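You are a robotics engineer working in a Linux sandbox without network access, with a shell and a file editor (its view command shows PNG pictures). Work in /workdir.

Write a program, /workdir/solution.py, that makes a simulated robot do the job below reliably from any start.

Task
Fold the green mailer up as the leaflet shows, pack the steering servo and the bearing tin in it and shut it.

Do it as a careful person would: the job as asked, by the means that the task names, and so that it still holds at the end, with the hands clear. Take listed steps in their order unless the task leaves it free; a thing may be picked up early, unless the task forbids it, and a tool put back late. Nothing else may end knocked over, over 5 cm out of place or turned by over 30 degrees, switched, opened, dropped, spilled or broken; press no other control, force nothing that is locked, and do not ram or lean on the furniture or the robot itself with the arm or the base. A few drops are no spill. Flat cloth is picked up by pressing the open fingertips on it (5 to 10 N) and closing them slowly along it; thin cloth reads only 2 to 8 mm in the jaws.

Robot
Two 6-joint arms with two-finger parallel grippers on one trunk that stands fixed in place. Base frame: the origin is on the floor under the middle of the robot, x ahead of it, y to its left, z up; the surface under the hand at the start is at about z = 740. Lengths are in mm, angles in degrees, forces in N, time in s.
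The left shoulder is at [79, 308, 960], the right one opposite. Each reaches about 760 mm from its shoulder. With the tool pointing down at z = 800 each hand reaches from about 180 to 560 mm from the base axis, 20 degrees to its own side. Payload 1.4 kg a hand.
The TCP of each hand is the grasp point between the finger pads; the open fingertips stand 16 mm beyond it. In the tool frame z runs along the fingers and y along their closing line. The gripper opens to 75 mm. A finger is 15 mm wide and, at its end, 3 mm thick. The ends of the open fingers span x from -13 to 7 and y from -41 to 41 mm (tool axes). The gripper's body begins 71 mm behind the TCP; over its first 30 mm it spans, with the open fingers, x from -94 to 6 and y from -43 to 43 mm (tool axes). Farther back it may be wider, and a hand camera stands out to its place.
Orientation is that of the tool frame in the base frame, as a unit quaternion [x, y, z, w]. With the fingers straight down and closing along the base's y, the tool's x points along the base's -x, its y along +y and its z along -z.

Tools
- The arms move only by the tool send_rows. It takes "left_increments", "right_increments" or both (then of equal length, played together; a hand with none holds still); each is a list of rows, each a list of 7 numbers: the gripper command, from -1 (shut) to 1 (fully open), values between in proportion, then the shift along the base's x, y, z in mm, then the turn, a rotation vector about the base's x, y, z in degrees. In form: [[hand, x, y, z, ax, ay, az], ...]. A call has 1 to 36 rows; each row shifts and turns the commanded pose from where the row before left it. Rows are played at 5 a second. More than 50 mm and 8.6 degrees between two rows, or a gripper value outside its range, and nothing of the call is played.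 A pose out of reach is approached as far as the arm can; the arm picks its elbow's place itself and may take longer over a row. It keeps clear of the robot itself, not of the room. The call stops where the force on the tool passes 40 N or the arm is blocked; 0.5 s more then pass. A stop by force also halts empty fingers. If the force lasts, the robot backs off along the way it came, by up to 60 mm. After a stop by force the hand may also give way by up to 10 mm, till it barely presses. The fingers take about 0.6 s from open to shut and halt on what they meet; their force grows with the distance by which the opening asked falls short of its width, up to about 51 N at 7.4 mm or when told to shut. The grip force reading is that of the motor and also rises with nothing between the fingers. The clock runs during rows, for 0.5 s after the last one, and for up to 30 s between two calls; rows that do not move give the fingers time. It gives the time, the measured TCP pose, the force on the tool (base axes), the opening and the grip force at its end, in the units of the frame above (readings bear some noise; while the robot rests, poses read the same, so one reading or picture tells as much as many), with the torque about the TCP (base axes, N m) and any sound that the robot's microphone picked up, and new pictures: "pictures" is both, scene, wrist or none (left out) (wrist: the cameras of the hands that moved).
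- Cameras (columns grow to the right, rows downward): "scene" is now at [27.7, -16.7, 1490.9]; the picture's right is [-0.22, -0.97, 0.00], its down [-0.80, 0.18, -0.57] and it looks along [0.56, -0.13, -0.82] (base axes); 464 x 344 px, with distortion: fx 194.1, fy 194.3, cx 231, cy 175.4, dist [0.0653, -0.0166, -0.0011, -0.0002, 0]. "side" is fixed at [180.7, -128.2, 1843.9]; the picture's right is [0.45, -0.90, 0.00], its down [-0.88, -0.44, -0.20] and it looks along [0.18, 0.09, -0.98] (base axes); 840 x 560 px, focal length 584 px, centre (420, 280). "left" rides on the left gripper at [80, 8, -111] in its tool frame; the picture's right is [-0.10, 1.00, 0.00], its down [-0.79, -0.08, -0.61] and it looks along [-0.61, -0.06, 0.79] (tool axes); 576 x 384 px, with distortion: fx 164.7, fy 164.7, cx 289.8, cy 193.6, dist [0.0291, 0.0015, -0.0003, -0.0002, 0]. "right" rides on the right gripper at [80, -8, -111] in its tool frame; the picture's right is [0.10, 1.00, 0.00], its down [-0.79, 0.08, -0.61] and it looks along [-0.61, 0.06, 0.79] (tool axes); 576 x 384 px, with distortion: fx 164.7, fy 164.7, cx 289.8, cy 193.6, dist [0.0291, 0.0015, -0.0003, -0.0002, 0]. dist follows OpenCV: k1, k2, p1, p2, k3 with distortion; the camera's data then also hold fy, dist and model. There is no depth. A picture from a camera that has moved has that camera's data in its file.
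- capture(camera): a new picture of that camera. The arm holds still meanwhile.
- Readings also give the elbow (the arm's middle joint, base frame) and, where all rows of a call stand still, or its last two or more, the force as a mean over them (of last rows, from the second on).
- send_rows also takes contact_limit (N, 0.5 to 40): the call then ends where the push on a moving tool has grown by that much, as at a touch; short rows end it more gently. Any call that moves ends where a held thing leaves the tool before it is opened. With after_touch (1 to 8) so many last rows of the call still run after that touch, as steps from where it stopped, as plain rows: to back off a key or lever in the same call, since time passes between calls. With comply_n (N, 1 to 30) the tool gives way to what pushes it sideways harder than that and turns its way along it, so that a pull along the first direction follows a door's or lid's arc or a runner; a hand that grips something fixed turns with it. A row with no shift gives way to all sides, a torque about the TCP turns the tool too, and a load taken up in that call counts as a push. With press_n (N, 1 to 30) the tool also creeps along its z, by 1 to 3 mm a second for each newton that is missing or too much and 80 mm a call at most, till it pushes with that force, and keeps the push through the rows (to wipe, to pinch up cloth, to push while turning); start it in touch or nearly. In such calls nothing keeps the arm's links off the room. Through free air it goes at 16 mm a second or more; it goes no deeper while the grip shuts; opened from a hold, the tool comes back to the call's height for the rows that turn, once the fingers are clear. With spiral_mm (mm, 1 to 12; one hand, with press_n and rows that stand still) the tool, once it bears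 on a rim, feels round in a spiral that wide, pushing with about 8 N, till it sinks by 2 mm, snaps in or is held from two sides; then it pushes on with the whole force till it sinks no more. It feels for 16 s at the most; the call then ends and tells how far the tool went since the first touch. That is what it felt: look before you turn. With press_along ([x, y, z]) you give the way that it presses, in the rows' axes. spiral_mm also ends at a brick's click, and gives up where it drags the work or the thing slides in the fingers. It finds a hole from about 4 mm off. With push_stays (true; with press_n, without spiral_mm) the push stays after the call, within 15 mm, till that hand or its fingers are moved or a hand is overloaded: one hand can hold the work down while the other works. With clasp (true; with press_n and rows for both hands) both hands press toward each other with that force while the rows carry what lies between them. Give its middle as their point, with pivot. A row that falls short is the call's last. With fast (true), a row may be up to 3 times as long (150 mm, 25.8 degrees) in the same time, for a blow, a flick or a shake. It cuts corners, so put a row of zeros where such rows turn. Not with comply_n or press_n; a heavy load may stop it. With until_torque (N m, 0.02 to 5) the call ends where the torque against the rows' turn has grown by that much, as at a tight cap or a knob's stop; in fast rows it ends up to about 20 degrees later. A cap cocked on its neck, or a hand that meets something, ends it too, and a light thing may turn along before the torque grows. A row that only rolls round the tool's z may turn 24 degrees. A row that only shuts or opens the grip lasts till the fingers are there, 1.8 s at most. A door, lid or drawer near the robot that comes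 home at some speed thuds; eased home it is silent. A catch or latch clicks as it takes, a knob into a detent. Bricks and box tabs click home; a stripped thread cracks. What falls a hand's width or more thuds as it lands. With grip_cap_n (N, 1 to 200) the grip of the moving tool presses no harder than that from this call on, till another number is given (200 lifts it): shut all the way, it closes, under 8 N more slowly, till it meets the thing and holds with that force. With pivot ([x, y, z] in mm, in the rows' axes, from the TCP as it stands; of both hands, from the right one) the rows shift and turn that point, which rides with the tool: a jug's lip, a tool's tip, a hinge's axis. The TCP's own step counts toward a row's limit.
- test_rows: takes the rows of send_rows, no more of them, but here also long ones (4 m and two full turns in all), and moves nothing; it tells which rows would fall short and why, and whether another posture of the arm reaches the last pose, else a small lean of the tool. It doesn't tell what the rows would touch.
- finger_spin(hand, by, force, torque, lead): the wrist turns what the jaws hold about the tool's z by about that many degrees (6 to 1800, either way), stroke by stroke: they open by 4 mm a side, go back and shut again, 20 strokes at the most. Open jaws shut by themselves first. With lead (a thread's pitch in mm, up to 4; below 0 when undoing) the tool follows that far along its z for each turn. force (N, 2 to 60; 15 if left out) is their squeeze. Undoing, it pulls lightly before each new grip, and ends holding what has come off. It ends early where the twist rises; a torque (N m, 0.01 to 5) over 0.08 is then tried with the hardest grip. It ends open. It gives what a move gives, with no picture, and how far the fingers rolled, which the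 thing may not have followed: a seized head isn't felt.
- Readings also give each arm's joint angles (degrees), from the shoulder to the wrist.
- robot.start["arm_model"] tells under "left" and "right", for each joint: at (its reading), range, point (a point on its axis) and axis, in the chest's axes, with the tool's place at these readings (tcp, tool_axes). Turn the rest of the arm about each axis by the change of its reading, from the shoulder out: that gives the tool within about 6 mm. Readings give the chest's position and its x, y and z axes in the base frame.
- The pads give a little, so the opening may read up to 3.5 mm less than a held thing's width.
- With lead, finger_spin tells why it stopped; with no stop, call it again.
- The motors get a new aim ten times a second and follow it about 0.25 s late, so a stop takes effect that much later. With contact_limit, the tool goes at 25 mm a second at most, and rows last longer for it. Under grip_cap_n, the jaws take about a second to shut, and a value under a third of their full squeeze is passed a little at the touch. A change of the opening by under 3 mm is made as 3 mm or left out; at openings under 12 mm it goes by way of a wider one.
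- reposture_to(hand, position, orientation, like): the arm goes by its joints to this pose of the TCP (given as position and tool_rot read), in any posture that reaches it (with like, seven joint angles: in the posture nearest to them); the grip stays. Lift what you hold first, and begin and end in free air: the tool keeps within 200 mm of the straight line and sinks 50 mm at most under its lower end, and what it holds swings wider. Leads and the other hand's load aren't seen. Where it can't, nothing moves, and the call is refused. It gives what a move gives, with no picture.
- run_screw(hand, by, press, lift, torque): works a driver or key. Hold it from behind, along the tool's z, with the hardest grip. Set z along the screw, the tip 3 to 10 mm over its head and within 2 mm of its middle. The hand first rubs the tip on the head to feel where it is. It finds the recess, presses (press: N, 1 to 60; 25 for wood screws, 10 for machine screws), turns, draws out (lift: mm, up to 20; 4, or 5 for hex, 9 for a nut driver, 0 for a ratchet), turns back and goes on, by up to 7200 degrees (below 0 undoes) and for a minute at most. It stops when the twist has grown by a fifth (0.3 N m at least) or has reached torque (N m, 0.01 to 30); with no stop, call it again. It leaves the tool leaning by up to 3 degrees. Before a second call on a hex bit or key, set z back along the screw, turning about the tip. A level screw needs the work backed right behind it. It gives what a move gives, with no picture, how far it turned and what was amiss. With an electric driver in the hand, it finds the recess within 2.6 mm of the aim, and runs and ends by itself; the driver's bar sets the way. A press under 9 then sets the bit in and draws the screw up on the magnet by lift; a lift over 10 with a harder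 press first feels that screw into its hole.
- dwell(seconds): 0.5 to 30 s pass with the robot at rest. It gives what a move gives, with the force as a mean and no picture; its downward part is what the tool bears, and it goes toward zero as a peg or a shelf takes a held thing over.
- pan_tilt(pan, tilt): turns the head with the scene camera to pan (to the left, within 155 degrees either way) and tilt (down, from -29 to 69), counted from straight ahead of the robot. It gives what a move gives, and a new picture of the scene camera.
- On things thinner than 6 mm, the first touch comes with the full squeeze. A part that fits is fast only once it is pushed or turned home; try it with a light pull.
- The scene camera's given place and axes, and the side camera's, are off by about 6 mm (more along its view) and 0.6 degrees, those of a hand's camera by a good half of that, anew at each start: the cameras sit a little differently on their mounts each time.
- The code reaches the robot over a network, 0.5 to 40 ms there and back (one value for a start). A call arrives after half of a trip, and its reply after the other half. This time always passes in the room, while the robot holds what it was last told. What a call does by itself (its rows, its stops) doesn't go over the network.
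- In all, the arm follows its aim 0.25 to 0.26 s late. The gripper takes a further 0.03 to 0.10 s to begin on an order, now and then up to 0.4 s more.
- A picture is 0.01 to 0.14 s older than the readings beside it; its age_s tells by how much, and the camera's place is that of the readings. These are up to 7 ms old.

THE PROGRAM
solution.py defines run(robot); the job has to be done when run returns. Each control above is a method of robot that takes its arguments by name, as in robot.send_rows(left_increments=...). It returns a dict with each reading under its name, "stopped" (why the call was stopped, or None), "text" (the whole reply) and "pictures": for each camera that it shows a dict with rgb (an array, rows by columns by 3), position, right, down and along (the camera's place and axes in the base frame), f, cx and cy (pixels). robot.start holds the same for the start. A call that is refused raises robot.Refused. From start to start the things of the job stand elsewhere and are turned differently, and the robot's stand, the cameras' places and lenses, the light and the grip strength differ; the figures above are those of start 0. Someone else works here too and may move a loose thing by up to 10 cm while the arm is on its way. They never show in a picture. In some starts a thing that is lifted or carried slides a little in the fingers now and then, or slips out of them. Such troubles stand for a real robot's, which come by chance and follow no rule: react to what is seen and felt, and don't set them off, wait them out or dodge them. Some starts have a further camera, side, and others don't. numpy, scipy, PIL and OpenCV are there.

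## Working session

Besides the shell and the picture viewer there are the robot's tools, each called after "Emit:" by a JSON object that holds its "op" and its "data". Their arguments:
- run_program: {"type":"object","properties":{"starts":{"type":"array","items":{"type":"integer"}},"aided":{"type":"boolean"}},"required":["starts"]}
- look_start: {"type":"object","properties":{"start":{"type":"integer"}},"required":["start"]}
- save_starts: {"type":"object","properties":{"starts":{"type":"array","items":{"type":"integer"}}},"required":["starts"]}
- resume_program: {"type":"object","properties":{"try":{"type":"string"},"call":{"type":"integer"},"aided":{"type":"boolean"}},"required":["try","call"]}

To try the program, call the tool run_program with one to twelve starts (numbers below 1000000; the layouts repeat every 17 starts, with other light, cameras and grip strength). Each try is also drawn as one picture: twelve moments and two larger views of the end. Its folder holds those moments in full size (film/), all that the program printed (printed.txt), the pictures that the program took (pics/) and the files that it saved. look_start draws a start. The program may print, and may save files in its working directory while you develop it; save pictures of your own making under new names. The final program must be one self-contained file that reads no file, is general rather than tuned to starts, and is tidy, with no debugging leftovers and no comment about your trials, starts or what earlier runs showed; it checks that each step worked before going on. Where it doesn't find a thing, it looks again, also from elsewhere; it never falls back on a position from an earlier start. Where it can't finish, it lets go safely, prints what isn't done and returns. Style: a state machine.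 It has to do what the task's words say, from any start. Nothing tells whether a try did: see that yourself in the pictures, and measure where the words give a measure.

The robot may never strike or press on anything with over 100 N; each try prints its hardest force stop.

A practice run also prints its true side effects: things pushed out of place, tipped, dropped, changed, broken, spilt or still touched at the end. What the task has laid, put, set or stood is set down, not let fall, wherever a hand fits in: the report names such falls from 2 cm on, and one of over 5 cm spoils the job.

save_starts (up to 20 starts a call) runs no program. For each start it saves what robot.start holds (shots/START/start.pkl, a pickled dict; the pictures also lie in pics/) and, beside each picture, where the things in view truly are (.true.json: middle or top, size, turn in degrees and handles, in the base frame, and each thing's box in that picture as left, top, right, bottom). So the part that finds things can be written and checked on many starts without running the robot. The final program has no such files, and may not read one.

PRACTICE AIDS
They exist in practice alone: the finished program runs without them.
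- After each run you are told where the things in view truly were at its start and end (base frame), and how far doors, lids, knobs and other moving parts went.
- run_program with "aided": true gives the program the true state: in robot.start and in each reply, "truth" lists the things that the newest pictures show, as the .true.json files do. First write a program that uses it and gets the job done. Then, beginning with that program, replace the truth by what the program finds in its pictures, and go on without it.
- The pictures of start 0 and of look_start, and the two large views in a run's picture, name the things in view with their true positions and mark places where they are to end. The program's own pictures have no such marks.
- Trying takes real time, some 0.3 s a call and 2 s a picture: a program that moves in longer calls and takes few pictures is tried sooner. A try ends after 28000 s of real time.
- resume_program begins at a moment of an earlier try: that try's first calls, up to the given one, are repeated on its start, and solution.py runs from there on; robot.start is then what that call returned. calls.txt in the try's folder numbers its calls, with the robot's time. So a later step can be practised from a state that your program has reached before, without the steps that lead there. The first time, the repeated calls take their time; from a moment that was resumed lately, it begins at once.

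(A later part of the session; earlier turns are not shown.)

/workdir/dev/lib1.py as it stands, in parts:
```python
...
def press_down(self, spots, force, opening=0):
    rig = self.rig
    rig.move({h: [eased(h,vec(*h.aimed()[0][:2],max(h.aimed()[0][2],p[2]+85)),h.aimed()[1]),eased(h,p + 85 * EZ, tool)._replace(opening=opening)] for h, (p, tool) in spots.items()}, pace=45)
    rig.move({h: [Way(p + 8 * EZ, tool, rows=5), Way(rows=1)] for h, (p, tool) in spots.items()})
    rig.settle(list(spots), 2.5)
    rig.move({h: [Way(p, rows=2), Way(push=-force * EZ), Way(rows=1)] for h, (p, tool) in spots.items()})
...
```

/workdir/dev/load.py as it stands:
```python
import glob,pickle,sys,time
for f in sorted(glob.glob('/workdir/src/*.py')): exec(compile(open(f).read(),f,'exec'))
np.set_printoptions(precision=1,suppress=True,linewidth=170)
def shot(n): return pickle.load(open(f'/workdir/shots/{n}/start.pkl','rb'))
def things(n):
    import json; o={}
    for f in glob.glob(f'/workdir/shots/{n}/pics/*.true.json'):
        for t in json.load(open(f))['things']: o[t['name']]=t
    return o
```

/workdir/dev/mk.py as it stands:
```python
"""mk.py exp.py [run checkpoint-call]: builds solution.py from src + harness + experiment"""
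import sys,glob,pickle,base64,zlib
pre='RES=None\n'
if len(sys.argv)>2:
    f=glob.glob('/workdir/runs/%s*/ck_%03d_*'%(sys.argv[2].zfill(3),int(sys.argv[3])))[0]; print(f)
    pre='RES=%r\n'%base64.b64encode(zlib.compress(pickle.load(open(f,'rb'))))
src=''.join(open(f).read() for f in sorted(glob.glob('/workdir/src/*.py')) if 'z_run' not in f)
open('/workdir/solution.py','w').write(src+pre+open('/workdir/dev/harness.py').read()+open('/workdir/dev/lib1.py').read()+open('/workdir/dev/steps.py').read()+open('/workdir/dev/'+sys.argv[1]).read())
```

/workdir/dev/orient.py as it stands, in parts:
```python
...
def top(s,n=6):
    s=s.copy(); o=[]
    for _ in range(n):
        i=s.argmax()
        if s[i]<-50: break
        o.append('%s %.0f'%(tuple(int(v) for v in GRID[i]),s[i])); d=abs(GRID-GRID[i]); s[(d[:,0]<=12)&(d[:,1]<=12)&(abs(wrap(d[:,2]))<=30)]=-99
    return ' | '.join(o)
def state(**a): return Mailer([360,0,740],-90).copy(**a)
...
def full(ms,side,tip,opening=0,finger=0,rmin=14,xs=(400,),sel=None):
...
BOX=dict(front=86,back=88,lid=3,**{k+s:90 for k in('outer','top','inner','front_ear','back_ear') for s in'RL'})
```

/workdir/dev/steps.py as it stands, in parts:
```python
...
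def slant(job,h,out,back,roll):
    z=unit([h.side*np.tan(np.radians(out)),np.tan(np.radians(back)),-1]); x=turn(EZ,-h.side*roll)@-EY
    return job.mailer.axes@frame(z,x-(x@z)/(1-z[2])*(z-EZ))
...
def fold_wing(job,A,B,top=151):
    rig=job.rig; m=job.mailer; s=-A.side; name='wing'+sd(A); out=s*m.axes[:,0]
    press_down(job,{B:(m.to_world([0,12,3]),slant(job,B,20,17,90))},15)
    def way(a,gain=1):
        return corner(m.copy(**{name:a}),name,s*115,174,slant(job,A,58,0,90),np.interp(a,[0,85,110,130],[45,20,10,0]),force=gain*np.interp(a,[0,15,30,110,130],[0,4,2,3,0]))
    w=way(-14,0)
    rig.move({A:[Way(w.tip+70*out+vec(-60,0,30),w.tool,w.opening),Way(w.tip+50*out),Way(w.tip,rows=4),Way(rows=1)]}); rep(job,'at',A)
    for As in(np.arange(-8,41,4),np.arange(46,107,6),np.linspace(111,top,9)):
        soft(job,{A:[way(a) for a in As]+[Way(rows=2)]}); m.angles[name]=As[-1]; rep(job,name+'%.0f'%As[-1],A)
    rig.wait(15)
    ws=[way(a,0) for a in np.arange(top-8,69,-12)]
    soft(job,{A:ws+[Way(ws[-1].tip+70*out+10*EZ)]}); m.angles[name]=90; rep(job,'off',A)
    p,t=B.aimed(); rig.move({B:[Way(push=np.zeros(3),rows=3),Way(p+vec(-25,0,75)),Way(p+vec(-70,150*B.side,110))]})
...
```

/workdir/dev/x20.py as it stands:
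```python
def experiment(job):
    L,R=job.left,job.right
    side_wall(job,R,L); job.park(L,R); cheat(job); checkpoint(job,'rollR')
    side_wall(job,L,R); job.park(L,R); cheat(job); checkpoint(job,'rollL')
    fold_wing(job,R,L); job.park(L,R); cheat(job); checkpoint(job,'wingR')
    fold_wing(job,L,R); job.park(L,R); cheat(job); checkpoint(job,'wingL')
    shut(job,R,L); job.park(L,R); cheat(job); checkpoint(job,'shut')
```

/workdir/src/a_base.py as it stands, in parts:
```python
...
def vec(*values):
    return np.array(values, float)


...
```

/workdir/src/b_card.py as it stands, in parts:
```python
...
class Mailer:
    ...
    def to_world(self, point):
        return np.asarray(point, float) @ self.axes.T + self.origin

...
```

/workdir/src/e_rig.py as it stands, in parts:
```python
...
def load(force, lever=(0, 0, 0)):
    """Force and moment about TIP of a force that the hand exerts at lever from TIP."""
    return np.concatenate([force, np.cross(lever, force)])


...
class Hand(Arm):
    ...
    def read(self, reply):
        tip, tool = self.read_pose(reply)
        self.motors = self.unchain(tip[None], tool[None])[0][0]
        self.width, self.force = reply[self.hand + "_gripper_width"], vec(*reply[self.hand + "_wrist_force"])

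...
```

```bash
cd /workdir && cat dev/dry.py dev/geo.py dev/plan.py dev/orient.py
```

```text
"""dry.py [-v]: runs solution.py's experiment without the robot, printing tight clearances for each move"""
import sys,io,traceback
exec(compile(open('/workdir/solution.py').read(),'solution.py','exec')); exec(open('/workdir/dev/geo.py').read())
DRY=True
class Fake:
    n=0; truth={}; log=[{}]
    def __getattr__(s,k): return lambda **a: {}
def where():
    st=[f for f in traceback.extract_stack() if f.filename=='solution.py']; return '>'.join(f.name for f in st[1:][-3:])+':%d'%st[-1].lineno
def dry_move(self,paths,pace=30,swing=7,**o):
    tr={};ms=None
    for h,ways in paths.items():
        tr[h]=h.trace(ways,pace,swing)
        if any(id(w) in EXPECT for w in ways):
            ms=[];cur=JOB.mailer
            for i,w in enumerate(ways):
                cur=EXPECT.get(id(w),(0,cur))[1]; ms+=[cur]*(len(h.trace(ways[:i+1],pace,swing)[0])-len(ms))
    n=max(len(t[0]) for t in tr.values()); worst={}
    def note(k,v,i):
        if v<worst.get(k,(1e9,))[0]: worst[k]=(v,i)
    for i in range(n):
        m=JOB.mailer if ms is None else ms[min(i,len(ms)-1)]; cl={}
        for h in self.hands.values():
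            q,op,pu=[a[min(i,len(a)-1)] for a in tr[h]] if h in tr else (h.aim,h.opening,h.push)
            tip,tool=[a[0] for a in h.pose(q[None])]
            qc=q+(SOFTNESS+FLEX)*h.torques(q[None],pu[None])[0]; tc,Rc=[a[0] for a in h.chain(qc[None])[:2]]
            cl[h]=cloud(h,tc,Rc,op); s=h.hand[0].upper()
            if h in tr:
                rm=np.minimum(qc-h.limits[:,0],h.limits[:,1]-qc); note(s+'.J%d'%(rm.argmin()+1),rm.min(),i); note(s+'.body',body_gap(cl[h]),i)
            c=cloud(h,tip,tool,op); hh=np.r_[hand_pts(tip,tool,op)[1],np.full(11,300)]
            note(s+'.table',((c[0][:,2]-c[1]-740)[hh>25]).min(),i)
            for nm,(R_,t) in m.placements().items():
                if all(abs(m.angles[k])<1 for k in lineage(nm)): continue
                d=poly_dist((c[0]-t)@R_,PANELS[nm][3])-c[1]; note(s+'.'+nm,d[hh>25].min(),i); note(s+'.tip-'+nm,d[hh<=25].min(),i)
        note('pair',pair_gap(*cl.values()),i)
    for h,t in tr.items(): h.aim,h.opening,h.push=t[0][-1],t[1][-1],t[2][-1]; h.motors=h.aim+FLEX*h.torques(h.aim[None],h.push[None])[0]; h.heading=np.zeros(6)
    lim=lambda k: 45 if k=='pair' else 25 if 'body' in k else 5 if '.J' in k else (3 if '-v' in sys.argv else -1) if 'tip' in k else 8
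    bad=['%s %.0f@%d'%(k,v,i) for k,(v,i) in worst.items() if v<lim(k)]
    if bad: print('  ',where(),'n%d'%n,'; '.join(bad))
Rig.move=dry_move; Rig.settle=Rig.wait=lambda *a,**k:None
checkpoint=cheat=refit=show=lambda *a,**k:None
def rep(job,t,*h):
    if '-q' not in sys.argv: print(t)
import types; mod=types.ModuleType('sol'); sys.modules['sol']=mod
_,_,JOB=_U(io.BytesIO(zlib.decompress(base64.b64decode(RES)))).load(); JOB.rig.robot=Fake()
for h in JOB.rig.hands.values(): h.push=np.pad(h.push,(0,6-len(h.push)))
try: experiment(JOB)
except Trouble as e: print('TROUBLE',e,[ (f.name,f.lineno) for f in traceback.extract_tb(e.__traceback__)][1:-2])
# dev-only geometry: hand shape, clearances
from scipy.spatial import cKDTree
def finger_pts(sgn,opening):
    o=[]
    for h in np.r_[0:24:4,24:66:7]:
        th=np.interp(h,[0,20,40,62],[3,7,13,22]); x0=np.interp(h,[0,45,62],[-6,-49,-87]); x1=np.interp(h,[0,20],[6,9])
        for x in np.linspace(x0,x1,max(3,int((x1-x0)/8))):
            for y in(0,th): o.append((x,sgn*(opening/2+y),-h))
    return np.array(o)
def boxpts(lo,hi,p=14):
    g=np.stack(np.meshgrid(*[np.linspace(a,b,max(2,int((b-a)/p)+1)) for a,b in zip(lo,hi)]),-1).reshape(-1,3)
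    return g[((g==lo)|(g==hi)).any(1)]
BODY=np.vstack([boxpts((-93,-45,-100),(7,45,-70)),[(-43+29*np.cos(a),29*np.sin(a),-h) for a in np.arange(0,6.28,.52) for h in range(100,170,16)],boxpts((66,-22,-158),(108,22,-114)),boxpts((-10,-10,-150),(66,10,-135))])
def hand_pts(tip,tool,opening):
    P=np.vstack([finger_pts(1,opening),finger_pts(-1,opening),BODY]); return P@tool.T+tip,-P[:,2]
def arm_spheres(A,tip,tool):
    q,room=A.unchain(tip[None],tool[None]); P=A.chain(q)[2][0]
    C=[P[5],P[4],P[3],(P[3]+P[4])/2]+[P[2]+(P[3]-P[2])*t for t in np.arange(0,1,.15)]
    return np.array(C),np.array([32,36,40,36]+[45]*7),q[0],room[0]
def cloud(A,tip,tool,opening):
    C,r,q,room=arm_spheres(A,tip,tool); P,_=hand_pts(tip,tool,opening)
    return np.vstack([P,C]),np.r_[np.zeros(len(P)),r],room
def pair_gap(a,b):
    n=11; d=cKDTree(a[0][:-n]).query(b[0][:-n])[0].min()
    d=min(d,(norm(a[0][-n:,None]-b[0],axis=2)-a[1][-n:,None]-b[1]).min(),(norm(b[0][-n:,None]-a[0],axis=2)-b[1][-n:,None]-a[1]).min()); return d
def body_gap(a,X=170,Z0=870,Z1=895):
    P,r=a[:2]; u=P[:,0]-X; v=np.maximum(P[:,2]-Z1,Z0-P[:,2])
    return (np.hypot(np.maximum(u,0),np.maximum(v,0))+np.minimum(np.maximum(u,v),0)-r).min()
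def poly_dist(P,outline):
    o=np.array(outline,float); a=o; b=np.roll(o,-1,0); d=b-a; p=P[:,None,:2]
    t=np.clip(((p-a)*d).sum(2)/(d*d).sum(1),0,1); e=norm(p-a-t[...,None]*d,axis=2).min(1)
    ins=(((a[:,1]>p[...,1])!=(b[:,1]>p[...,1]))&(p[...,0]<a[:,0]+(p[...,1]-a[:,1])*d[:,0]/(d[:,1]+1e-12))).sum(1)%2==1
    return np.hypot(np.where(ins,0,e),np.maximum(abs(P[:,2]-1.5)-1.5,0))
def card_gaps(m,P,r=0):
    return {n:(poly_dist((P-t)@R,PANELS[n][3])-r).min() for n,(R,t) in m.placements().items()}
exec(open('/workdir/dev/load.py').read()); exec(open('/workdir/dev/geo.py').read())
S0=shot(15); ARMS={1:Arm('left',S0),-1:Arm('right',S0)}
def lean(m,side,ahead,inward,bearing):
    return turn(EZ,m.yaw+90)@posture(side,np.tan(np.radians(ahead)),np.tan(np.radians(inward)),bearing)
def rate(m,side,tip,tool,opening,touch=(),other=None,hmin=14):
    A=ARMS[side]; c=cloud(A,tip,tool,opening); P,h=hand_pts(tip,tool,opening); h=np.r_[h,np.full(11,300)]
    o={'room':c[2],'body':body_gap(c),'table':((c[0][:,2]-c[1]-740)[h>25]).min()}
    if other is not None: o['other']=pair_gap(c,other)
    for n,(R,t) in m.placements().items():
        if all(abs(m.angles[k])<1 for k in lineage(n)): continue
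        d=poly_dist((c[0]-t)@R,PANELS[n][3])-c[1]
        o[n]=d[h>hmin].min() if n in touch else d.min()
    return o
def brief(o,k=5): return ' '.join('%s %.0f'%(n,v) for n,v in o.items() if n in('room','other') or v<(40 if n=='body' else 22))
"""offline search of tool orientations"""
exec(open('/workdir/dev/plan.py').read())
from scipy.ndimage import distance_transform_edt
def card_points(m,skip=()):
    out=[]
    for n,(R_,t) in m.placements().items():
        if n in skip or all(abs(m.angles[k])<1 for k in lineage(n)): continue
        o=np.array(PANELS[n][3]); g=np.stack(np.meshgrid(np.arange(o[:,0].min(),o[:,0].max()+1,1.5),np.arange(o[:,1].min(),o[:,1].max()+1,1.5),[1.5]),-1).reshape(-1,3)
        g=g[poly_dist(g,PANELS[n][3])<.01]; out.append(m.to_own(g@R_.T+t))
    return np.vstack(out)
LO=vec(-330,-250,-20); PITCH=2.5; SH=(265,220,130)
def field(m,extra=None):
    P=card_points(m); P=P if extra is None else np.vstack([P,extra]); occ=np.ones(SH,bool); i=np.clip(np.round((P-LO)/PITCH).astype(int),0,np.array(SH)-1); occ[tuple(i.T)]=False
    return (distance_transform_edt(occ)*PITCH-1.5).astype(np.float32)
def pose_of(side,out,back,roll):
    "mailer-frame tool for a hand leaning 'out' toward its own side and 'back' toward the robot; roll 0: camera to the robot, 90: camera outward"
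    z=unit([side*np.tan(np.radians(out)),np.tan(np.radians(back)),-1]); sw=np.cross(-EZ,z); Rw=turn(sw,np.degrees(np.arccos(-z[2]))) if norm(sw)>1e-6 else np.eye(3)
    return Rw@frame(-EZ,turn(EZ,-side*roll)@-EY)
GRID=np.array([(o,b,r) for o in range(-30,66,5) for b in range(-30,61,5) for r in range(-180,180,10) if np.hypot(np.tan(np.radians(o)),np.tan(np.radians(b)))<2.2])
TOOLS={s:np.array([pose_of(s,*g) for g in GRID]) for s in(1,-1)}
def angular(m,side,tip,opening,F=None,finger=0,idx=None,rmin=14):
    "tip in mailer frame (of the finger on the tool's +y side if finger=1...). Gives least angular clearance (deg) per orientation"
    F=field(m) if F is None else F; T=TOOLS[side] if idx is None else TOOLS[side][idx]
    P=np.vstack([finger_pts(1,opening),finger_pts(-1,opening),BODY]); P=P-vec(0,finger*opening/2,0); r=norm(P,axis=1); P,r=P[r>rmin],r[r>rmin]; P=P.astype(np.float32); res=[]
    for k in range(0,len(T),1000):
        W=np.einsum('nij,pj->npi',T[k:k+1000].astype(np.float32),P)+np.float32(tip); i=np.clip(np.round((W-LO)/PITCH).astype(int),0,np.array(SH)-1)
        d=np.minimum(F[i[...,0],i[...,1],i[...,2]],W[...,2]-3); res.append(np.degrees((d-1)/r).min(1))
    return np.concatenate(res)
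def reach(m,side,tip,idx,opening=0,finger=0):
    T=m.axes@TOOLS[side][idx]; A=ARMS[side]; tips=m.to_world(tip)-T[:,:,1]*finger*opening/2
    q,room=A.unchain(tips,T); P=A.chain(q)[2]; W=np.einsum('nij,pj->npi',T,BODY[::2])+tips[:,None]
    C=np.concatenate([W,P[:,3:6]],1); r=np.r_[np.zeros(W.shape[1]),40,36,32]; u=C[...,0]-170; v=np.maximum(C[...,2]-895,870-C[...,2])
    return room,(np.hypot(np.maximum(u,0),np.maximum(v,0))+np.minimum(np.maximum(u,v),0)-r).min(1)
def score(m,side,tip,opening=0,finger=0,xs=(340,385),rmin=14,extra=None):
    c=angular(m,side,tip,opening,field(m,extra),finger,rmin=rmin); idx=np.where(c>min(2,c.max()-4))[0]; s=np.full(len(GRID),-99.); s[idx]=c[idx]
    for x in xs:
        k=Mailer([x,m.origin[1],740],m.yaw,m.angles); room,body=reach(k,side,tip,idx,opening,finger); s[idx]=np.minimum(s[idx],np.minimum(room*1.2,body/2.5))
    return s
def top(s,n=6):
    s=s.copy(); o=[]
    for _ in range(n):
        i=s.argmax()
        if s[i]<-50: break
        o.append('%s %.0f'%(tuple(int(v) for v in GRID[i]),s[i])); d=abs(GRID-GRID[i]); s[(d[:,0]<=12)&(d[:,1]<=12)&(abs(wrap(d[:,2]))<=30)]=-99
    return ' | '.join(o)
def state(**a): return Mailer([360,0,740],-90).copy(**a)
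def own_point(m,panel,x,y,z):
    R_,t=m.placements()[panel]; return m.to_own(R_@vec(x,y,z)+t)
def full(ms,side,tip,opening=0,finger=0,rmin=14,xs=(400,),sel=None):
    "score with arm links against the card too, over several mailer states"
    Fs=[field(m) for m in ms]; m=ms[0]; c=np.min([angular(m,side,tip,opening,F,finger,rmin=rmin) for F in Fs],0)
    if sel is not None: c=np.where(sel(GRID.T),c,-99)
    idx=np.where(c>min(1,c.max()-4))[0]; s=np.full(len(GRID),-99.); s[idx]=c[idx]
    for x in xs:
        k=Mailer([x,0,740],m.yaw,m.angles); room,body=reach(k,side,tip,idx,opening,finger)
        T=k.axes@TOOLS[side][idx]; A=ARMS[side]; P=A.chain(A.unchain(k.to_world(tip)-T[:,:,1]*finger*opening/2,T)[0])[2]
        C=k.to_own(np.stack([P[:,5],P[:,4],P[:,3],(P[:,3]+P[:,4])/2,(P[:,2]+3*P[:,3])/4],1)); i=np.clip(np.round((C-LO)/PITCH).astype(int),0,np.array(SH)-1)
        link=np.min([(F[i[...,0],i[...,1],i[...,2]]-[32,36,40,36,45]).min(1) for F in Fs],0)
        s[idx]=np.min([s[idx],room*1.2,body/2.5,link/3],0)
    return s
BOX=dict(front=86,back=88,lid=3,**{k+s:90 for k in('outer','top','inner','front_ear','back_ear') for s in'RL'})
```

```bash
cd /workdir && python3 - <<'E'
import re
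s=open('dev/steps.py').read()
s=s.replace("press_down(job,{B:(m.to_world([0,12,3]),slant(job,B,20,17,90))},15)","press_down(job,{B:(m.to_world([-s*22,4,3]),slant(job,B,24,16,80))},16)")
open('dev/steps.py','w').write(s)
E
python3 dev/mk.py x20.py 35 277 && python3 dev/dry.py -q | grep -v side_wall
```

```text
/workdir/runs/035_start15/ck_277_earsL.pkl
   fold_wing>press_down:744 n6 L.front 1@4
   fold_wing>press_down:746 n7 L.front 0@1
   fold_wing:1030 n23 L.front 0@0
   fold_wing>soft:1013 n15 L.front 0@0
   fold_wing>soft:1013 n13 L.front 0@0
   fold_wing>soft:1013 n11 L.front 0@0; R.lid 0@4; R.tuck 0@4; R.wingR 0@4
   fold_wing>soft:1013 n10 L.front 0@0; R.lid 0@0; R.tuck 0@0; R.wingR 0@1
   fold_wing:1036 n12 L.front 0@0
   fold_wing>press_down:744 n6 R.front 1@4; R.wingR 0@2
   fold_wing>press_down:746 n7 R.front 0@1; R.wingR 0@0
   fold_wing:1030 n23 R.front 0@0; R.wingR 1@0
   fold_wing>soft:1013 n15 R.front 0@0; R.wingR 1@0
   fold_wing>soft:1013 n13 R.front 0@0; R.wingR 1@0
   fold_wing>soft:1013 n11 L.lid 0@4; L.tuck 0@4; L.wingL 0@4; R.front 0@0; R.wingR 1@0
   fold_wing>soft:1013 n10 L.lid 0@0; L.tuck 0@0; L.wingL 0@1; R.front 0@0; R.wingR 1@0
   fold_wing:1036 n12 R.front 0@0; R.wingR 0@0
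   shut:1043 n27 R.tuck 8@23
   shut>soft:1013 n19 R.tuck 8@0
   shut>soft:1013 n7 R.tuck 8@2
   shut>soft:1013 n13 R.tuck 5@0
   shut>soft:1013 n11 R.lid 3@5; R.tuck 6@4; R.wingR 5@5
   shut>soft:1013 n12 R.lid 4@2; R.wingR 6@3
   shut>soft:1013 n11 R.body 23@8; R.lid 4@0; R.wingR 6@0
   shut:1061 n23 R.lid 0@20; R.tuck 2@19; R.wingR 1@19
   shut>soft:1013 n10 R.J3 5@8; R.lid 5@0; R.wingR 7@0
```

```bash
cd /workdir && cat > tmp/s1.py <<'E'
exec(open('/workdir/dev/orient.py').read())
ms=[state(**BOX,wingR=w1,wingL=w) for w,w1 in((0,100),(60,85),(90,70),(120,90),(150,90))]
for tip in [(0,-10,3),(20,-15,3),(40,-20,3),(20,5,3),(0,15,3),(55,-25,3),(30,-35,3)]:
    print(tip,top(full(ms,-1,vec(*tip),sel=lambda g:g[0]>=10),4))
E
time python3 tmp/s1.py
```

```text
(0, -10, 3) (30, 10, 90) 3 | (25, 25, 50) 2 | (35, 25, 90) 2 | (10, 25, 0) 2
(20, -15, 3) (10, 15, 80) 2 | (30, 20, 80) 2 | (25, 5, 100) 2 | (10, 0, 100) 0
(40, -20, 3) (10, 0, 100) 4
(20, 5, 3) (25, 45, 80) 2 | (20, 10, 100) 1 | (20, 30, 50) 1 | (20, 25, 90) 1
(0, 15, 3) (35, 15, 100) 2 | (20, 15, 100) 0 | (10, 0, 160) 0 | (10, 35, 0) 0
(55, -25, 3) (10, -5, 110) 1 | (10, 5, 60) 0 | (10, 20, 90) 0 | (10, 15, 0) -2
(30, -35, 3) (20, -5, 100) 2 | (10, 5, 50) 0 | (35, 0, 90) 0 | (15, -20, 130) -5
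real	1m4.537s
user	0m58.034s
sys	0m6.474s
```

```bash
cd /workdir && python3 - <<'E'
s=open('dev/steps.py').read()
s=s.replace("press_down(job,{B:(m.to_world([-s*22,4,3]),slant(job,B,24,16,80))},16)","press_down(job,{B:(m.to_world([0,-8,3]),slant(job,B,30,10,90))},18)")
open('dev/steps.py','w').write(s)
E
python3 dev/mk.py x20.py 35 277 && python3 dev/dry.py -q | grep fold_wing
```

```text
/workdir/runs/035_start15/ck_277_earsL.pkl
   fold_wing>press_down:744 n6 L.front 5@4
   fold_wing>press_down:746 n7 L.front 5@0
   fold_wing:1030 n23 L.front 5@0
   fold_wing>soft:1013 n15 L.front 5@0
   fold_wing>soft:1013 n13 L.front 5@0
   fold_wing>soft:1013 n11 L.front 5@0; L.wingR 1@5; R.lid 0@4; R.tuck 0@4; R.wingR 0@4
   fold_wing>soft:1013 n10 L.front 5@0; L.wingR 1@1; R.lid 0@0; R.tuck 0@0; R.wingR 0@1
   fold_wing:1036 n12 L.front 5@0
   fold_wing>press_down:744 n6 R.front 5@4
   fold_wing>press_down:746 n7 R.front 6@0
   fold_wing:1030 n23 R.front 6@0
   fold_wing>soft:1013 n15 R.front 6@0
   fold_wing>soft:1013 n13 R.front 6@0
   fold_wing>soft:1013 n11 L.lid 0@4; L.tuck 0@4; L.wingL 0@4; R.front 6@0; R.wingL 1@5
   fold_wing>soft:1013 n10 L.lid 0@0; L.tuck 0@0; L.wingL 0@1; R.front 6@0; R.wingL 1@1
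   fold_wing:1036 n12 R.front 6@0
```

Emit:
{"op": "resume_program", "data": {"try": "035_start15", "call": 277, "aided": true}}

```text
start 15: the program ran to its end; ended at 839 s after 158 calls; force stops 0; side effects: none; picture: runs/039_start15/film.png
truly, at the start (base frame, mm): green mailer middle [364.0, -44.0, 741.0], turned -73.0 degrees; steering servo middle [481.0, 223.0, 750.0], turned -75.0 degrees; green mailer inside top [367.0, -43.0, 743.0], turned -73.0 degrees; bearing tin middle [467.0, -410.0, 748.0], turned -74.0 degrees; green mailer left outer wall middle [328.0, 71.0, 741.0], turned to -0.0 degrees (shut 90.0, open 0.0); green mailer left wall top middle [318.0, 102.0, 741.0], turned to 0.0 degrees (shut 90.0, open 0.0); green mailer left inner wall middle [308.0, 133.0, 741.0], turned to 0.0 degrees (shut 90.0, open 0.0); green mailer left back ear middle [409.0, 86.0, 741.0], turned to 0.0 degrees (shut 90.0, open 0.0); green mailer left front ear middle [252.0, 37.0, 741.0], turned to -0.0 degrees (shut 90.0, open 0.0); green mailer back wall middle [443.0, -19.0, 741.0], turned to -0.0 degrees (shut 90.0, open 0.0); green mailer front wall middle [284.0, -69.0, 741.0], turned to 0.0 degrees (shut 90.0, open 0.0); green mailer left lid wing middle [492.0, 102.0, 741.0], turned to 0.0 degrees (shut 90.0, open 0.0); green mailer lid middle [521.0, 5.0, 741.0], turned to -0.0 degrees (shut 90.0, open 0.0); green mailer right outer wall middle [400.0, -159.0, 741.0], turned to -0.0 degrees (shut 90.0, open 0.0); green mailer right back ear middle [475.0, -126.0, 741.0], turned to 0.0 degrees (shut 90.0, open 0.0); green mailer right front ear middle [318.0, -175.0, 741.0], turned to -0.0 degrees (shut 90.0, open 0.0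)
truly, at the end (base frame, mm): green mailer middle [442.0, -20.0, 741.0], turned -148.0 degrees; steering servo middle [432.0, 280.0, 750.0], turned -169.0 degrees; green mailer inside top [444.0, -24.0, 743.0], turned -148.0 degrees; bearing tin middle [467.0, -410.0, 748.0], turned -74.0 degrees; green mailer right lid wing middle [396.0, -136.0, 852.0], turned to -4.7 degrees (shut 90.0, open 0.0); green mailer right wall top middle [331.0, -91.0, 788.0], turned to 49.7 degrees (shut 90.0, open 0.0); green mailer right inner wall middle [354.0, -76.0, 801.0], turned to 63.4 degrees (shut 90.0, open 0.0); green mailer right back ear middle [385.0, -99.0, 774.0], turned to 83.4 degrees (shut 90.0, open 0.0); green mailer right outer wall middle [348.0, -80.0, 763.0], turned to 46.1 degrees (shut 90.0, open 0.0); green mailer tuck flap middle [477.0, -75.0, 927.0], turned to 33.8 degrees (shut 90.0, open 0.0); green mailer lid middle [480.0, -80.0, 852.0], turned to 4.1 degrees (shut 90.0, open 0.0); green mailer right front ear middle [343.0, -37.0, 775.0], turned to 77.7 degrees (shut 90.0, open 0.0)
truly, parts that move: green mailer left outer wall turns from 90 (shut) to 0 (open) degrees: -0 at the start, -15.1 to 40.6 on the way, 0.6 at the end; green mailer left wall top turns from 90 (shut) to 0 (open) degrees: 0 at the start, -0.9 to 0.8 on the way, -0.7 at the end; green mailer left inner wall turns from 90 (shut) to 0 (open) degrees: 0 at the start, -0.8 to 1 on the way, -0.1 at the end; green mailer left back ear turns from 90 (shut) to 0 (open) degrees: 0 at the start, 0 to 84.3 on the way, 83.6 at the end; green mailer left front ear turns from 90 (shut) to 0 (open) degrees: -0 at the start, -0 to 85.8 on the way, 85.1 at the end; green mailer back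 wall turns from 90 (shut) to 0 (open) degrees: -0 at the start, -0 to 92.1 on the way, 81.7 at the end; green mailer front wall turns from 90 (shut) to 0 (open) degrees: 0 at the start, 0 to 89.3 on the way, 74.9 at the end; green mailer left lid wing turns from 90 (shut) to 0 (open) degrees: 0 at the start, 0 to 59 on the way, 29.2 at the end
,0,-2) w0 | Louter=-2 M(428,15,752) -87 t7
364 opened  L(-99,-18,13) e(-20,-10,-7) r(-2,4,0) F(-6,-3,2) w49 | Louter=3 M(432,9,751) -89 t6
366 off  L(-202,-18,88) e(-5,5,-2) r(1,1,3) F(-1,-3,-0) w50 |  M(431,9,750) -88 t6
377 at  R(113,114,113) e(-0,2,-2) r(0,-0,0) F(1,5,-0) w34 | Louter=1 front=74 M(428,5,741) -90 t0
379 wingR40  R(110,89,117) e(-1,-2,-5) r(-1,-0,0) F(1,7,-1) w56 | back=89 Rbackear=85 Rlidwing=4 M(428,5,741) -90 t0
381 wingR106  R(72,86,131) e(-1,14,6) r(4,0,0) F(2,7,0) w50 | tuck=-2 Rlidwing=11 M(428,5,741) -90 t0
383 wingR151  R(55,83,127) e(6,9,5) r(2,-0,-1) F(4,-5,2) w23 | Rlidwing=2 M(428,5,741) -90 t0
386 off  R(168,85,138) e(2,5,3) r(1,0,-1) F(-2,-6,0) w60 | back=84 Rbackear=83 M(428,4,741) -91 t0
395 at  L(-111,91,115) e(2,-2,-6) r(-0,0,-0) F(-2,7,-1) w34 |  M(428,4,741) -91 t0
397 wingL40  L(-112,74,114) e(-2,3,-8) r(0,1,0) F(-3,8,-2) w52 | back=91 Llidwing=14 lid=3 Rbackear=87 M(428,4,741) -91 t0
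399 wingL106  L(-89,67,118) e(-15,16,-4) r(3,3,2) F(-7,7,0) w49 | Llidwing=59 M(428,4,741) -91 t0
401 wingL151  L(-72,70,119) e(-23,17,-3) r(3,3,3) F(-8,-5,1) w22 | Llidwing=30 M(428,4,741) -91 t0
404 off  L(-168,62,132) e(-2,3,0) r(0,1,1) F(1,-6,0) w57 | back=84 Rbackear=83 M(428,4,741) -91 t0
409 grip  R(50,73,198) e(0,3,3) r(1,0,-0) F(1,1,4) w2 | tuck=0 Rlidwing=-1 M(430,5,742) -92 t0
411 twisted  R(50,36,180) e(-0,0,3) r(1,0,0) F(1,0,6) w2 | back=79 lid=11 tuck=63 M(429,4,742) -91 t0
414 off  R(88,44,219) e(-0,6,8) r(2,0,-1) F(-2,3,0) w25 | back=84 lid=4 tuck=34 M(464,8,741) -93 t0
416 at  R(45,85,202) e(-0,3,4) r(1,0,0) F(0,0,2) w31 |  M(464,8,741) -93 t0
418 tuck80  R(49,52,167) e(4,-8,-10) r(-3,-1,0) F(1,-6,-1) w45 | back=92 Rbackear=88 M(462,8,741) -95 t0
420 tuck124  R(50,53,139) e(5,-0,-7) r(-1,-1,-0) F(0,-3,1) w34 | back=80 lid=2 Rbackear=83 tuck=28 M(440,29,741) -106 t0
422 lid36  R(55,-10,103) e(10,-17,-25) r(-5,-3,-1) F(-1,5,-1) w34 | back=86 M(413,37,741) -120 t0
424 lid68  R(47,-27,83) e(2,-5,-6) r(-2,-0,0) F(1,-0,4) w34 | back=92 lid=14 Rbackear=88 Rinner=64 Rtop=51 Rlidwing=2 M(401,44,742) -122 t0
426 on  L(-59,40,109) e(-24,35,10) r(5,1,5) F(-10,8,5) w0 | Router=47 tuck=57 Rlidwing=-18 M(451,28,755) -148 t9
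428 out  R(121,-53,163) e(-1,2,11) r(2,1,0) F(-2,1,2) w41 | back=82 lid=4 Rbackear=83 tuck=34 Rlidwing=-5 M(438,-19,741) -145 t0
430 pressed  L(-54,-29,36) e(-19,-24,-40) r(-6,6,1) F(-0,0,2) w0 | Rfrontear=78 M(438,-19,741) -145 t0
433 shut  L(-37,1,156) e(-2,6,-1) r(1,1,1) F(-0,-1,-2) w0 |  M(442,-20,741) -148 t0
```

```bash
cd /workdir && head -c 5200 runs/039_start15/printed.txt
```

```text
285 grip  L(-50,-60,39) e(-1,-5,-1) r(-1,0,-0) F(-1,-3,2) w3 | Lbackear=84 Lfrontear=86 back=72 front=86 lid=4 Rbackear=83 Rfrontear=84 M(401,-4,741) -89 t0
288 lifted  L(10,-59,124) e(-14,-4,-7) r(-1,4,-0) F(-10,-5,-6) w3 R(124,-10,3) e(-4,0,0) r(-0,2,1) F(2,0,16) w0 | Router=41 M(401,-26,801) -89 t41
293 down  L(-51,-57,40) e(-2,-2,-0) r(-1,-0,0) F(-1,0,14) w3 | Router=20 M(403,-1,742) -89 t0
296 pushed  R(105,50,114) e(2,4,-1) r(1,0,-0) F(1,6,-1) w0 | front=89 lid=6 Router=18 Rlidwing=5 M(403,-1,745) -89 t4
298 off  R(175,90,113) e(2,4,2) r(1,0,-1) F(-1,-7,1) w0 | back=84 front=86 Rlidwing=2 M(404,-1,742) -89 t0
301 under  R(195,-9,20) e(-0,-1,-1) r(0,-0,0) F(4,3,-2) w0 | lid=4 M(404,-1,742) -89 t0
303 a90  R(120,-7,86) e(-0,2,1) r(0,0,-0) F(2,4,-1) w64 | Router=85 Rbackear=88 Rfrontear=89 Rinner=5 Rtop=6 M(404,-1,742) -88 t0
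305 a165  R(75,-7,56) e(-1,-1,-1) r(-0,0,1) F(1,-3,5) w71 | back=82 Router=90 Rinner=13 Rtop=62 M(404,-1,742) -88 t0
307 a200  R(71,-9,40) e(-3,-2,-3) r(-1,1,0) F(2,-2,2) w61 | Rinner=28 Rtop=85 M(404,-1,742) -89 t0
309 a245  R(77,-5,27) e(-4,3,5) r(0,1,0) F(2,-3,3) w35 | back=84 Rinner=55 Rtop=91 M(404,-1,742) -88 t0
  soft stopped in row 6 (right hand): the held thing left the tool; the comma
312 a270  R(86,-3,26) e(-0,0,0) r(-0,0,0) F(1,-1,2) w11 | Rinner=108 Rtop=69 M(405,-1,741) -88 t0
314 pinched  R(87,-2,26) e(0,1,0) r(0,-0,0) F(-0,1,2) w9 | Rinner=111 M(405,-1,741) -88 t0
316 pushed  R(87,-3,26) e(-1,1,0) r(0,-0,0) F(-0,0,1) w9 |  M(405,-1,742) -88 t0
318 opened  R(78,-3,26) e(-1,1,1) r(0,0,0) F(3,-3,2) w50 | Router=87 Rinner=81 Rtop=64 M(405,-1,741) -88 t0
320 off  R(202,-12,96) e(4,7,1) r(2,-1,-2) F(2,-3,-0) w50 | Router=52 Rfrontear=84 Rinner=64 Rtop=50 M(405,-1,742) -88 t0
332 grip  R(44,-57,44) e(-6,-1,4) r(-0,1,1) F(-1,-3,4) w3 | Rbackear=83 Rtop=48 M(405,-1,741) -88 t0
335 lifted  R(-18,-56,123) e(6,0,-7) r(-1,-2,1) F(9,-3,-5) w3 L(-125,-6,5) e(3,4,2) r(1,-2,-1) F(-5,-2,20) w0 | Louter=40 M(404,21,801) -88 t41
340 down  R(-16,-49,74) e(-65,7,34) r(5,14,9) F(-12,-2,8) w2 | Louter=-13 front=66 M(406,93,795) -76 t32
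343 pushed  L(-101,43,116) e(3,-3,0) r(-1,-2,-0) F(-2,4,-2) w0 | Louter=-2 front=79 Router=49 Rinner=61 M(429,23,756) -86 t9
345 off  L(-174,90,111) e(-1,5,-0) r(0,-0,1) F(1,-5,1) w0 | back=76 M(429,22,756) -86 t9
348 under  L(-192,-10,5) e(-2,-2,-3) r(-0,0,-0) F(-2,2,-3) w0 |  M(429,21,755) -86 t9
350 a90  L(-119,-10,85) e(1,-2,-1) r(-1,-0,-0) F(-1,3,-1) w65 |  M(428,20,755) -86 t8
352 a165  L(-78,-11,49) e(-3,-6,-8) r(-2,1,-0) F(-2,-2,2) w71 | Louter=-8 M(429,19,754) -87 t8
354 a200  L(-81,-17,32) e(-8,-11,-12) r(-3,2,0) F(-3,-3,0) w61 | Louter=-3 M(428,18,754) -87 t8
356 a245  L(-78,-8,22) e(3,-0,-0) r(-0,-1,-0) F(-1,-3,2) w35 | Louter=-15 M(429,16,753) -87 t7
358 a270  L(-84,-6,20) e(3,2,0) r(0,-1,-0) F(2,1,1) w10 |  M(429,15,752) -87 t7
360 pinched  L(-84,-7,20) e(3,1,-1) r(-0,-1,-0) F(2,1,1) w0 | Louter=-13 M(429,15,752) -87 t7
362 pushed  L(-96,-23,8) e(-10,-15,-13) r(-3,1,-1) F(1,0,-2) w0 | Louter=-2 M(428,15,752) -87 t7
364 opened  L(-99,-18,13) e(-20,-10,-7) r(-2,4,0) F(-6,-3,2) w49 | Louter=3 M(432,9,751) -89 t6
366 off  L(-202,-18,88) e(-5,5,-2) r(1,1,3) F(-1,-3,-0) w50 |  M(431,9,750) -88 t6
377 at  R(113,114,113) e(-0,2,-2) r(0,-0,0) F(1,5,-0) w34 | Louter=1 front=74 M(428,5,741) -90 t0
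379 wingR40  R(110,89,117) e(-1,-2,-5) r(-1,-0,0) F(1,7,-1) w56 | back=89 Rbackear=85 Rlidwing=4 M(428,5,741) -90 t0
381 wingR106  R(72,86,131) e(-1,14,6) r(4,0,0) F(2,7,0) w50 | tuck=-2 Rlidwing=11 M(428,5,741) -90 t0
383 wingR151  R(55,83,127) e(6,9,5) r(2,-0,-1) F(4,-5,2) w23 | Rlidwing=2 M(428,5,741) -90 t0
386 off  R(168,85,138) e(2,5,3) r(1,0,-1) F(-2,-6,0) w60 | back=84 Rbackear=83 M(428,4,741) -91 t0
395 at  L(-111,91,115) e(2,-2,-6) r(-0,0,-0) F(-2,7,-1) w34 |  M(428,4,741) -91 t0
397 wingL40  L(-112,74,114) e(-2,3,-8) r(0,1,0) F(-3,8,-2) w52 | back=91 Llidwing=14 lid=3 Rbackear=87 M(428,4,741) -91 t0
399 wingL106  L(-89,67,118) e(-15,16,-4) r(3,3,2) F(-7,7,0) w49 | Llidwing=59 M(428,4,741) -91 t0
401 wingL151  L(-72,70,119) e(-23,17,-3) r(3,3,3) F(-8,-5,1) w22 | Llidwing=30 M(428,4,741) -91 t0
404 off  L(-168,62,132) e(-2,3,0) r(0,1,1) F(1,-6,0) w57 | back=84 Rbackear=83 M(428,4,741) -91 t0
409 grip  R(50,73,198) e(0,3,3) r(1,0,-0) F(1,1,4) w2 | tuck=0 Rlidwing=-1 M(430,5,742) -92 t0
411 twisted  R(50,36,180) e(-0,0,3) r(1,0,0) F(1,0,6) w2 | back=79 lid=11 tuck=63 M(429,4,742) -91 t0
414 off  R(88,44,219) e(-0,6,8) r(2,0,-1) F(-2,3,0) w25 | back=84 lid=4 tuck=34 M(464,8,741) -93 t0
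416 at  R(45,85,202) e(-0,3,4) r(1,0,0) F(0,0,2) w31 |  M(464,8,741) -93 t0
418 tuck80  R(49,52,167) e(4,-8,-10) r(-3,-1,0) F(1,-6,-1) w45 | back=92 Rbackear=88 M(462,8,741) -95 t0
420 tuck124  R(50,53,139) e(5,-0,-7) r(-1,-1,-0) F(0,-3,1) w34 | back=80 lid=2 Rbackear=83 tuck=28 M(440,29,741) -106 t0
422 lid36  R(55,-10,103) e(10,-17,-25) r(-5,-3,-1) F(-1,5,-1) w34 | back=86 M(413,37,741) -120 t0
424 lid68  R(47,-27,83) e(2,-5,-6) r(-2,-0,0) F(1,-0,4) w34 | back=92 lid=14 Rbackear=88 Rinner=64 Rtop=51 Rlidwing=2 M(401,44,742) -122 t0
426 on  L(-59,40,109) e(-24,35,10) r(5,1,5) F(-10,8,5) w0 | Router=47 tuck=57 Rlidwing=-18 M(451,28,755) -148 t9
428 out  R(121,-53,163) e(-
```

View /workdir/runs/039_start15/film.png

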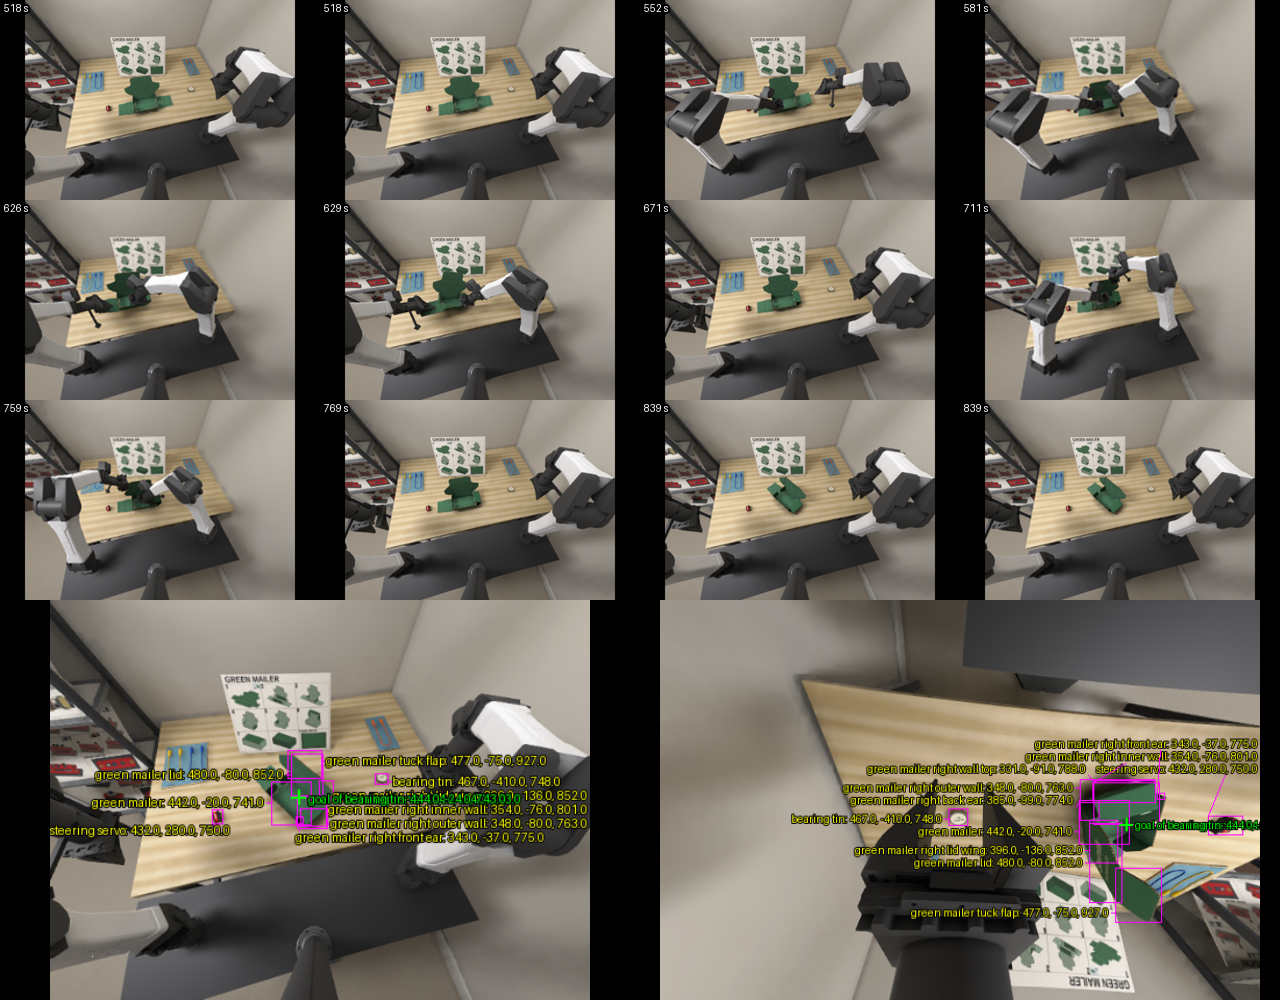

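```bash
cd /workdir && cat dev/sheet.py && python3 - <<'E'
import pickle
L=pickle.load(open('runs/039_start15/log.pkl','rb'))
for e in L:
    if 308<=e['n']<=319:
        r=e['r']; print(e['n'],e['name'],r.get('right_gripper_width'),r.get('right_grasp_force'),r.get('stopped'),list(r.get('pictures',{})))
import collections
print(collections.Counter(k for e in L for k in e['r']))
print([ (e['n'],l) for e in L for l in e['r'].get('text','').split('\n') if 'sound' in l or 'click' in l][:10])
E
```

```text
"""sheet.py run cam idx,idx.. [x0 y0 x1 y1 scale cols gamma]"""
import sys,glob,pickle,cv2,numpy as np
d=glob.glob('/workdir/runs/%03d_*'%int(sys.argv[1]))[0]
L=pickle.load(open(d+'/log.pkl','rb'))
a=sys.argv[4:]
L={l.get('n',i):l for i,l in enumerate(L)}
ims=[]
for it in sys.argv[3].split(','):
  rng=range(int(it.split('-')[0]),int(it.split('-')[-1])+1)
  for i in rng:
    for cam in sys.argv[2].split(','):
        p=L[i]['r'].get('pictures',{}).get(cam) if i in L else None
        if p is None: continue
        im=p['rgb'][...,::-1]
        if a: x0,y0,x1,y1=map(int,a[:4]); im=im[y0:y1,x0:x1]
        s=float(a[4]) if len(a)>4 else 1
        g=float(a[6]) if len(a)>6 else .7
        im=cv2.resize((255*(im/255.)**g).astype('uint8'),None,fx=s,fy=s,interpolation=cv2.INTER_CUBIC if s>=1 else cv2.INTER_AREA)
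        cv2.putText(im,f"{i} {cam[0]} {L[i]['tag']}",(4,16),0,.55,(0,0,255),2); ims.append(im)
n=int(a[5]) if len(a)>5 else 3
H=max(i.shape[0] for i in ims); W=max(i.shape[1] for i in ims)
ims=[np.pad(i,((0,H-i.shape[0]),(0,W-i.shape[1]),(0,0))) for i in ims]
ims+=[0*ims[0]]*(-len(ims)%n)
cv2.imwrite('/workdir/tmp/a.png',np.vstack([np.hstack(ims[i:i+n]) for i in range(0,len(ims),n)]))
308 send_rows 35.4 0.1 None []
309 capture None None None ['right']
310 send_rows 11.0 7.5 stopped in row 6 (right hand): the held thing left the tool; the commanded pose is now the measured one []
311 send_rows 10.9 6.3 None []
312 capture None None None ['right']
313 send_rows 8.6 38.6 None []
314 capture None None None ['right']
315 send_rows 8.6 38.3 None []
316 capture None None None ['right']
317 send_rows 49.8 0.6 None []
318 capture None None None ['right']
319 send_rows 49.8 0.0 None []
Counter({'stopped': 159, 'text': 159, 'truth': 159, 'pictures': 159, 'time': 98, 'left_position': 98, 'left_tool_rot': 98, 'left_wrist_force': 98, 'left_wrist_torque': 98, 'left_gripper_width': 98, 'left_grasp_force': 98, 'left_joint angles': 98, 'left_elbow': 98, 'right_position': 98, 'right_tool_rot': 98, 'right_wrist_force': 98, 'right_wrist_torque': 98, 'right_gripper_width': 98, 'right_grasp_force': 98, 'right_joint angles': 98, 'right_elbow': 98, 'chest position': 98, 'chest axes': 98, 'head pan, tilt': 98, 'taken': 62, "right joints allow a turn about the tool's z of": 51, "left joints allow a turn about the tool's z of": 45, 'left_mean force': 38, 'right_mean force': 38, 'arm_model': 1, 'stopped in row 6 (right hand)': 1, 'the left forearm leant on something, up to 9 N': 1, 'the right forearm leant on something, up to 5 N': 1})
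[]
```

```bash
cd /workdir && python3 dev/sheet.py 39 right 307,309,312,314,318,320 140 60 440 330 1.4 3 && python3 - <<'E'
import pickle
L=pickle.load(open('runs/039_start15/log.pkl','rb'))
for e in L:
    for k in e['r']:
        if 'leant' in k: print(e['n'],k,e['r'][k])
    if e['n'] in (309,312,314,316):
        for t in e['r']['truth']:
            if 'right' in t['name'] and ('wall' in t['name']): print(e['n'],t['name'],t['centre'],t['now'],t.get('size'))
E
```

```text
309 green mailer right inner wall [406.0, -69.0, 776.0] 55.0 None
309 green mailer right outer wall [407.0, -92.0, 771.0] 89.9 None
309 green mailer right wall top [406.0, -89.0, 800.0] 91.3 None
312 green mailer right inner wall [407.0, -83.0, 774.0] 107.8 None
312 green mailer right outer wall [408.0, -91.0, 771.0] 90.3 None
312 green mailer right wall top [408.0, -88.0, 802.0] 68.9 None
314 green mailer right inner wall [408.0, -85.0, 774.0] 110.7 None
314 green mailer right outer wall [408.0, -91.0, 771.0] 90.0 None
314 green mailer right wall top [408.0, -88.0, 802.0] 69.3 None
316 green mailer right inner wall [408.0, -85.0, 774.0] 110.7 None
316 green mailer right outer wall [408.0, -92.0, 771.0] 90.0 None
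316 green mailer right wall top [408.0, -88.0, 802.0] 69.4 None
385 the left forearm leant on something, up to 9 N 
403 the right forearm leant on something, up to 5 N 
```

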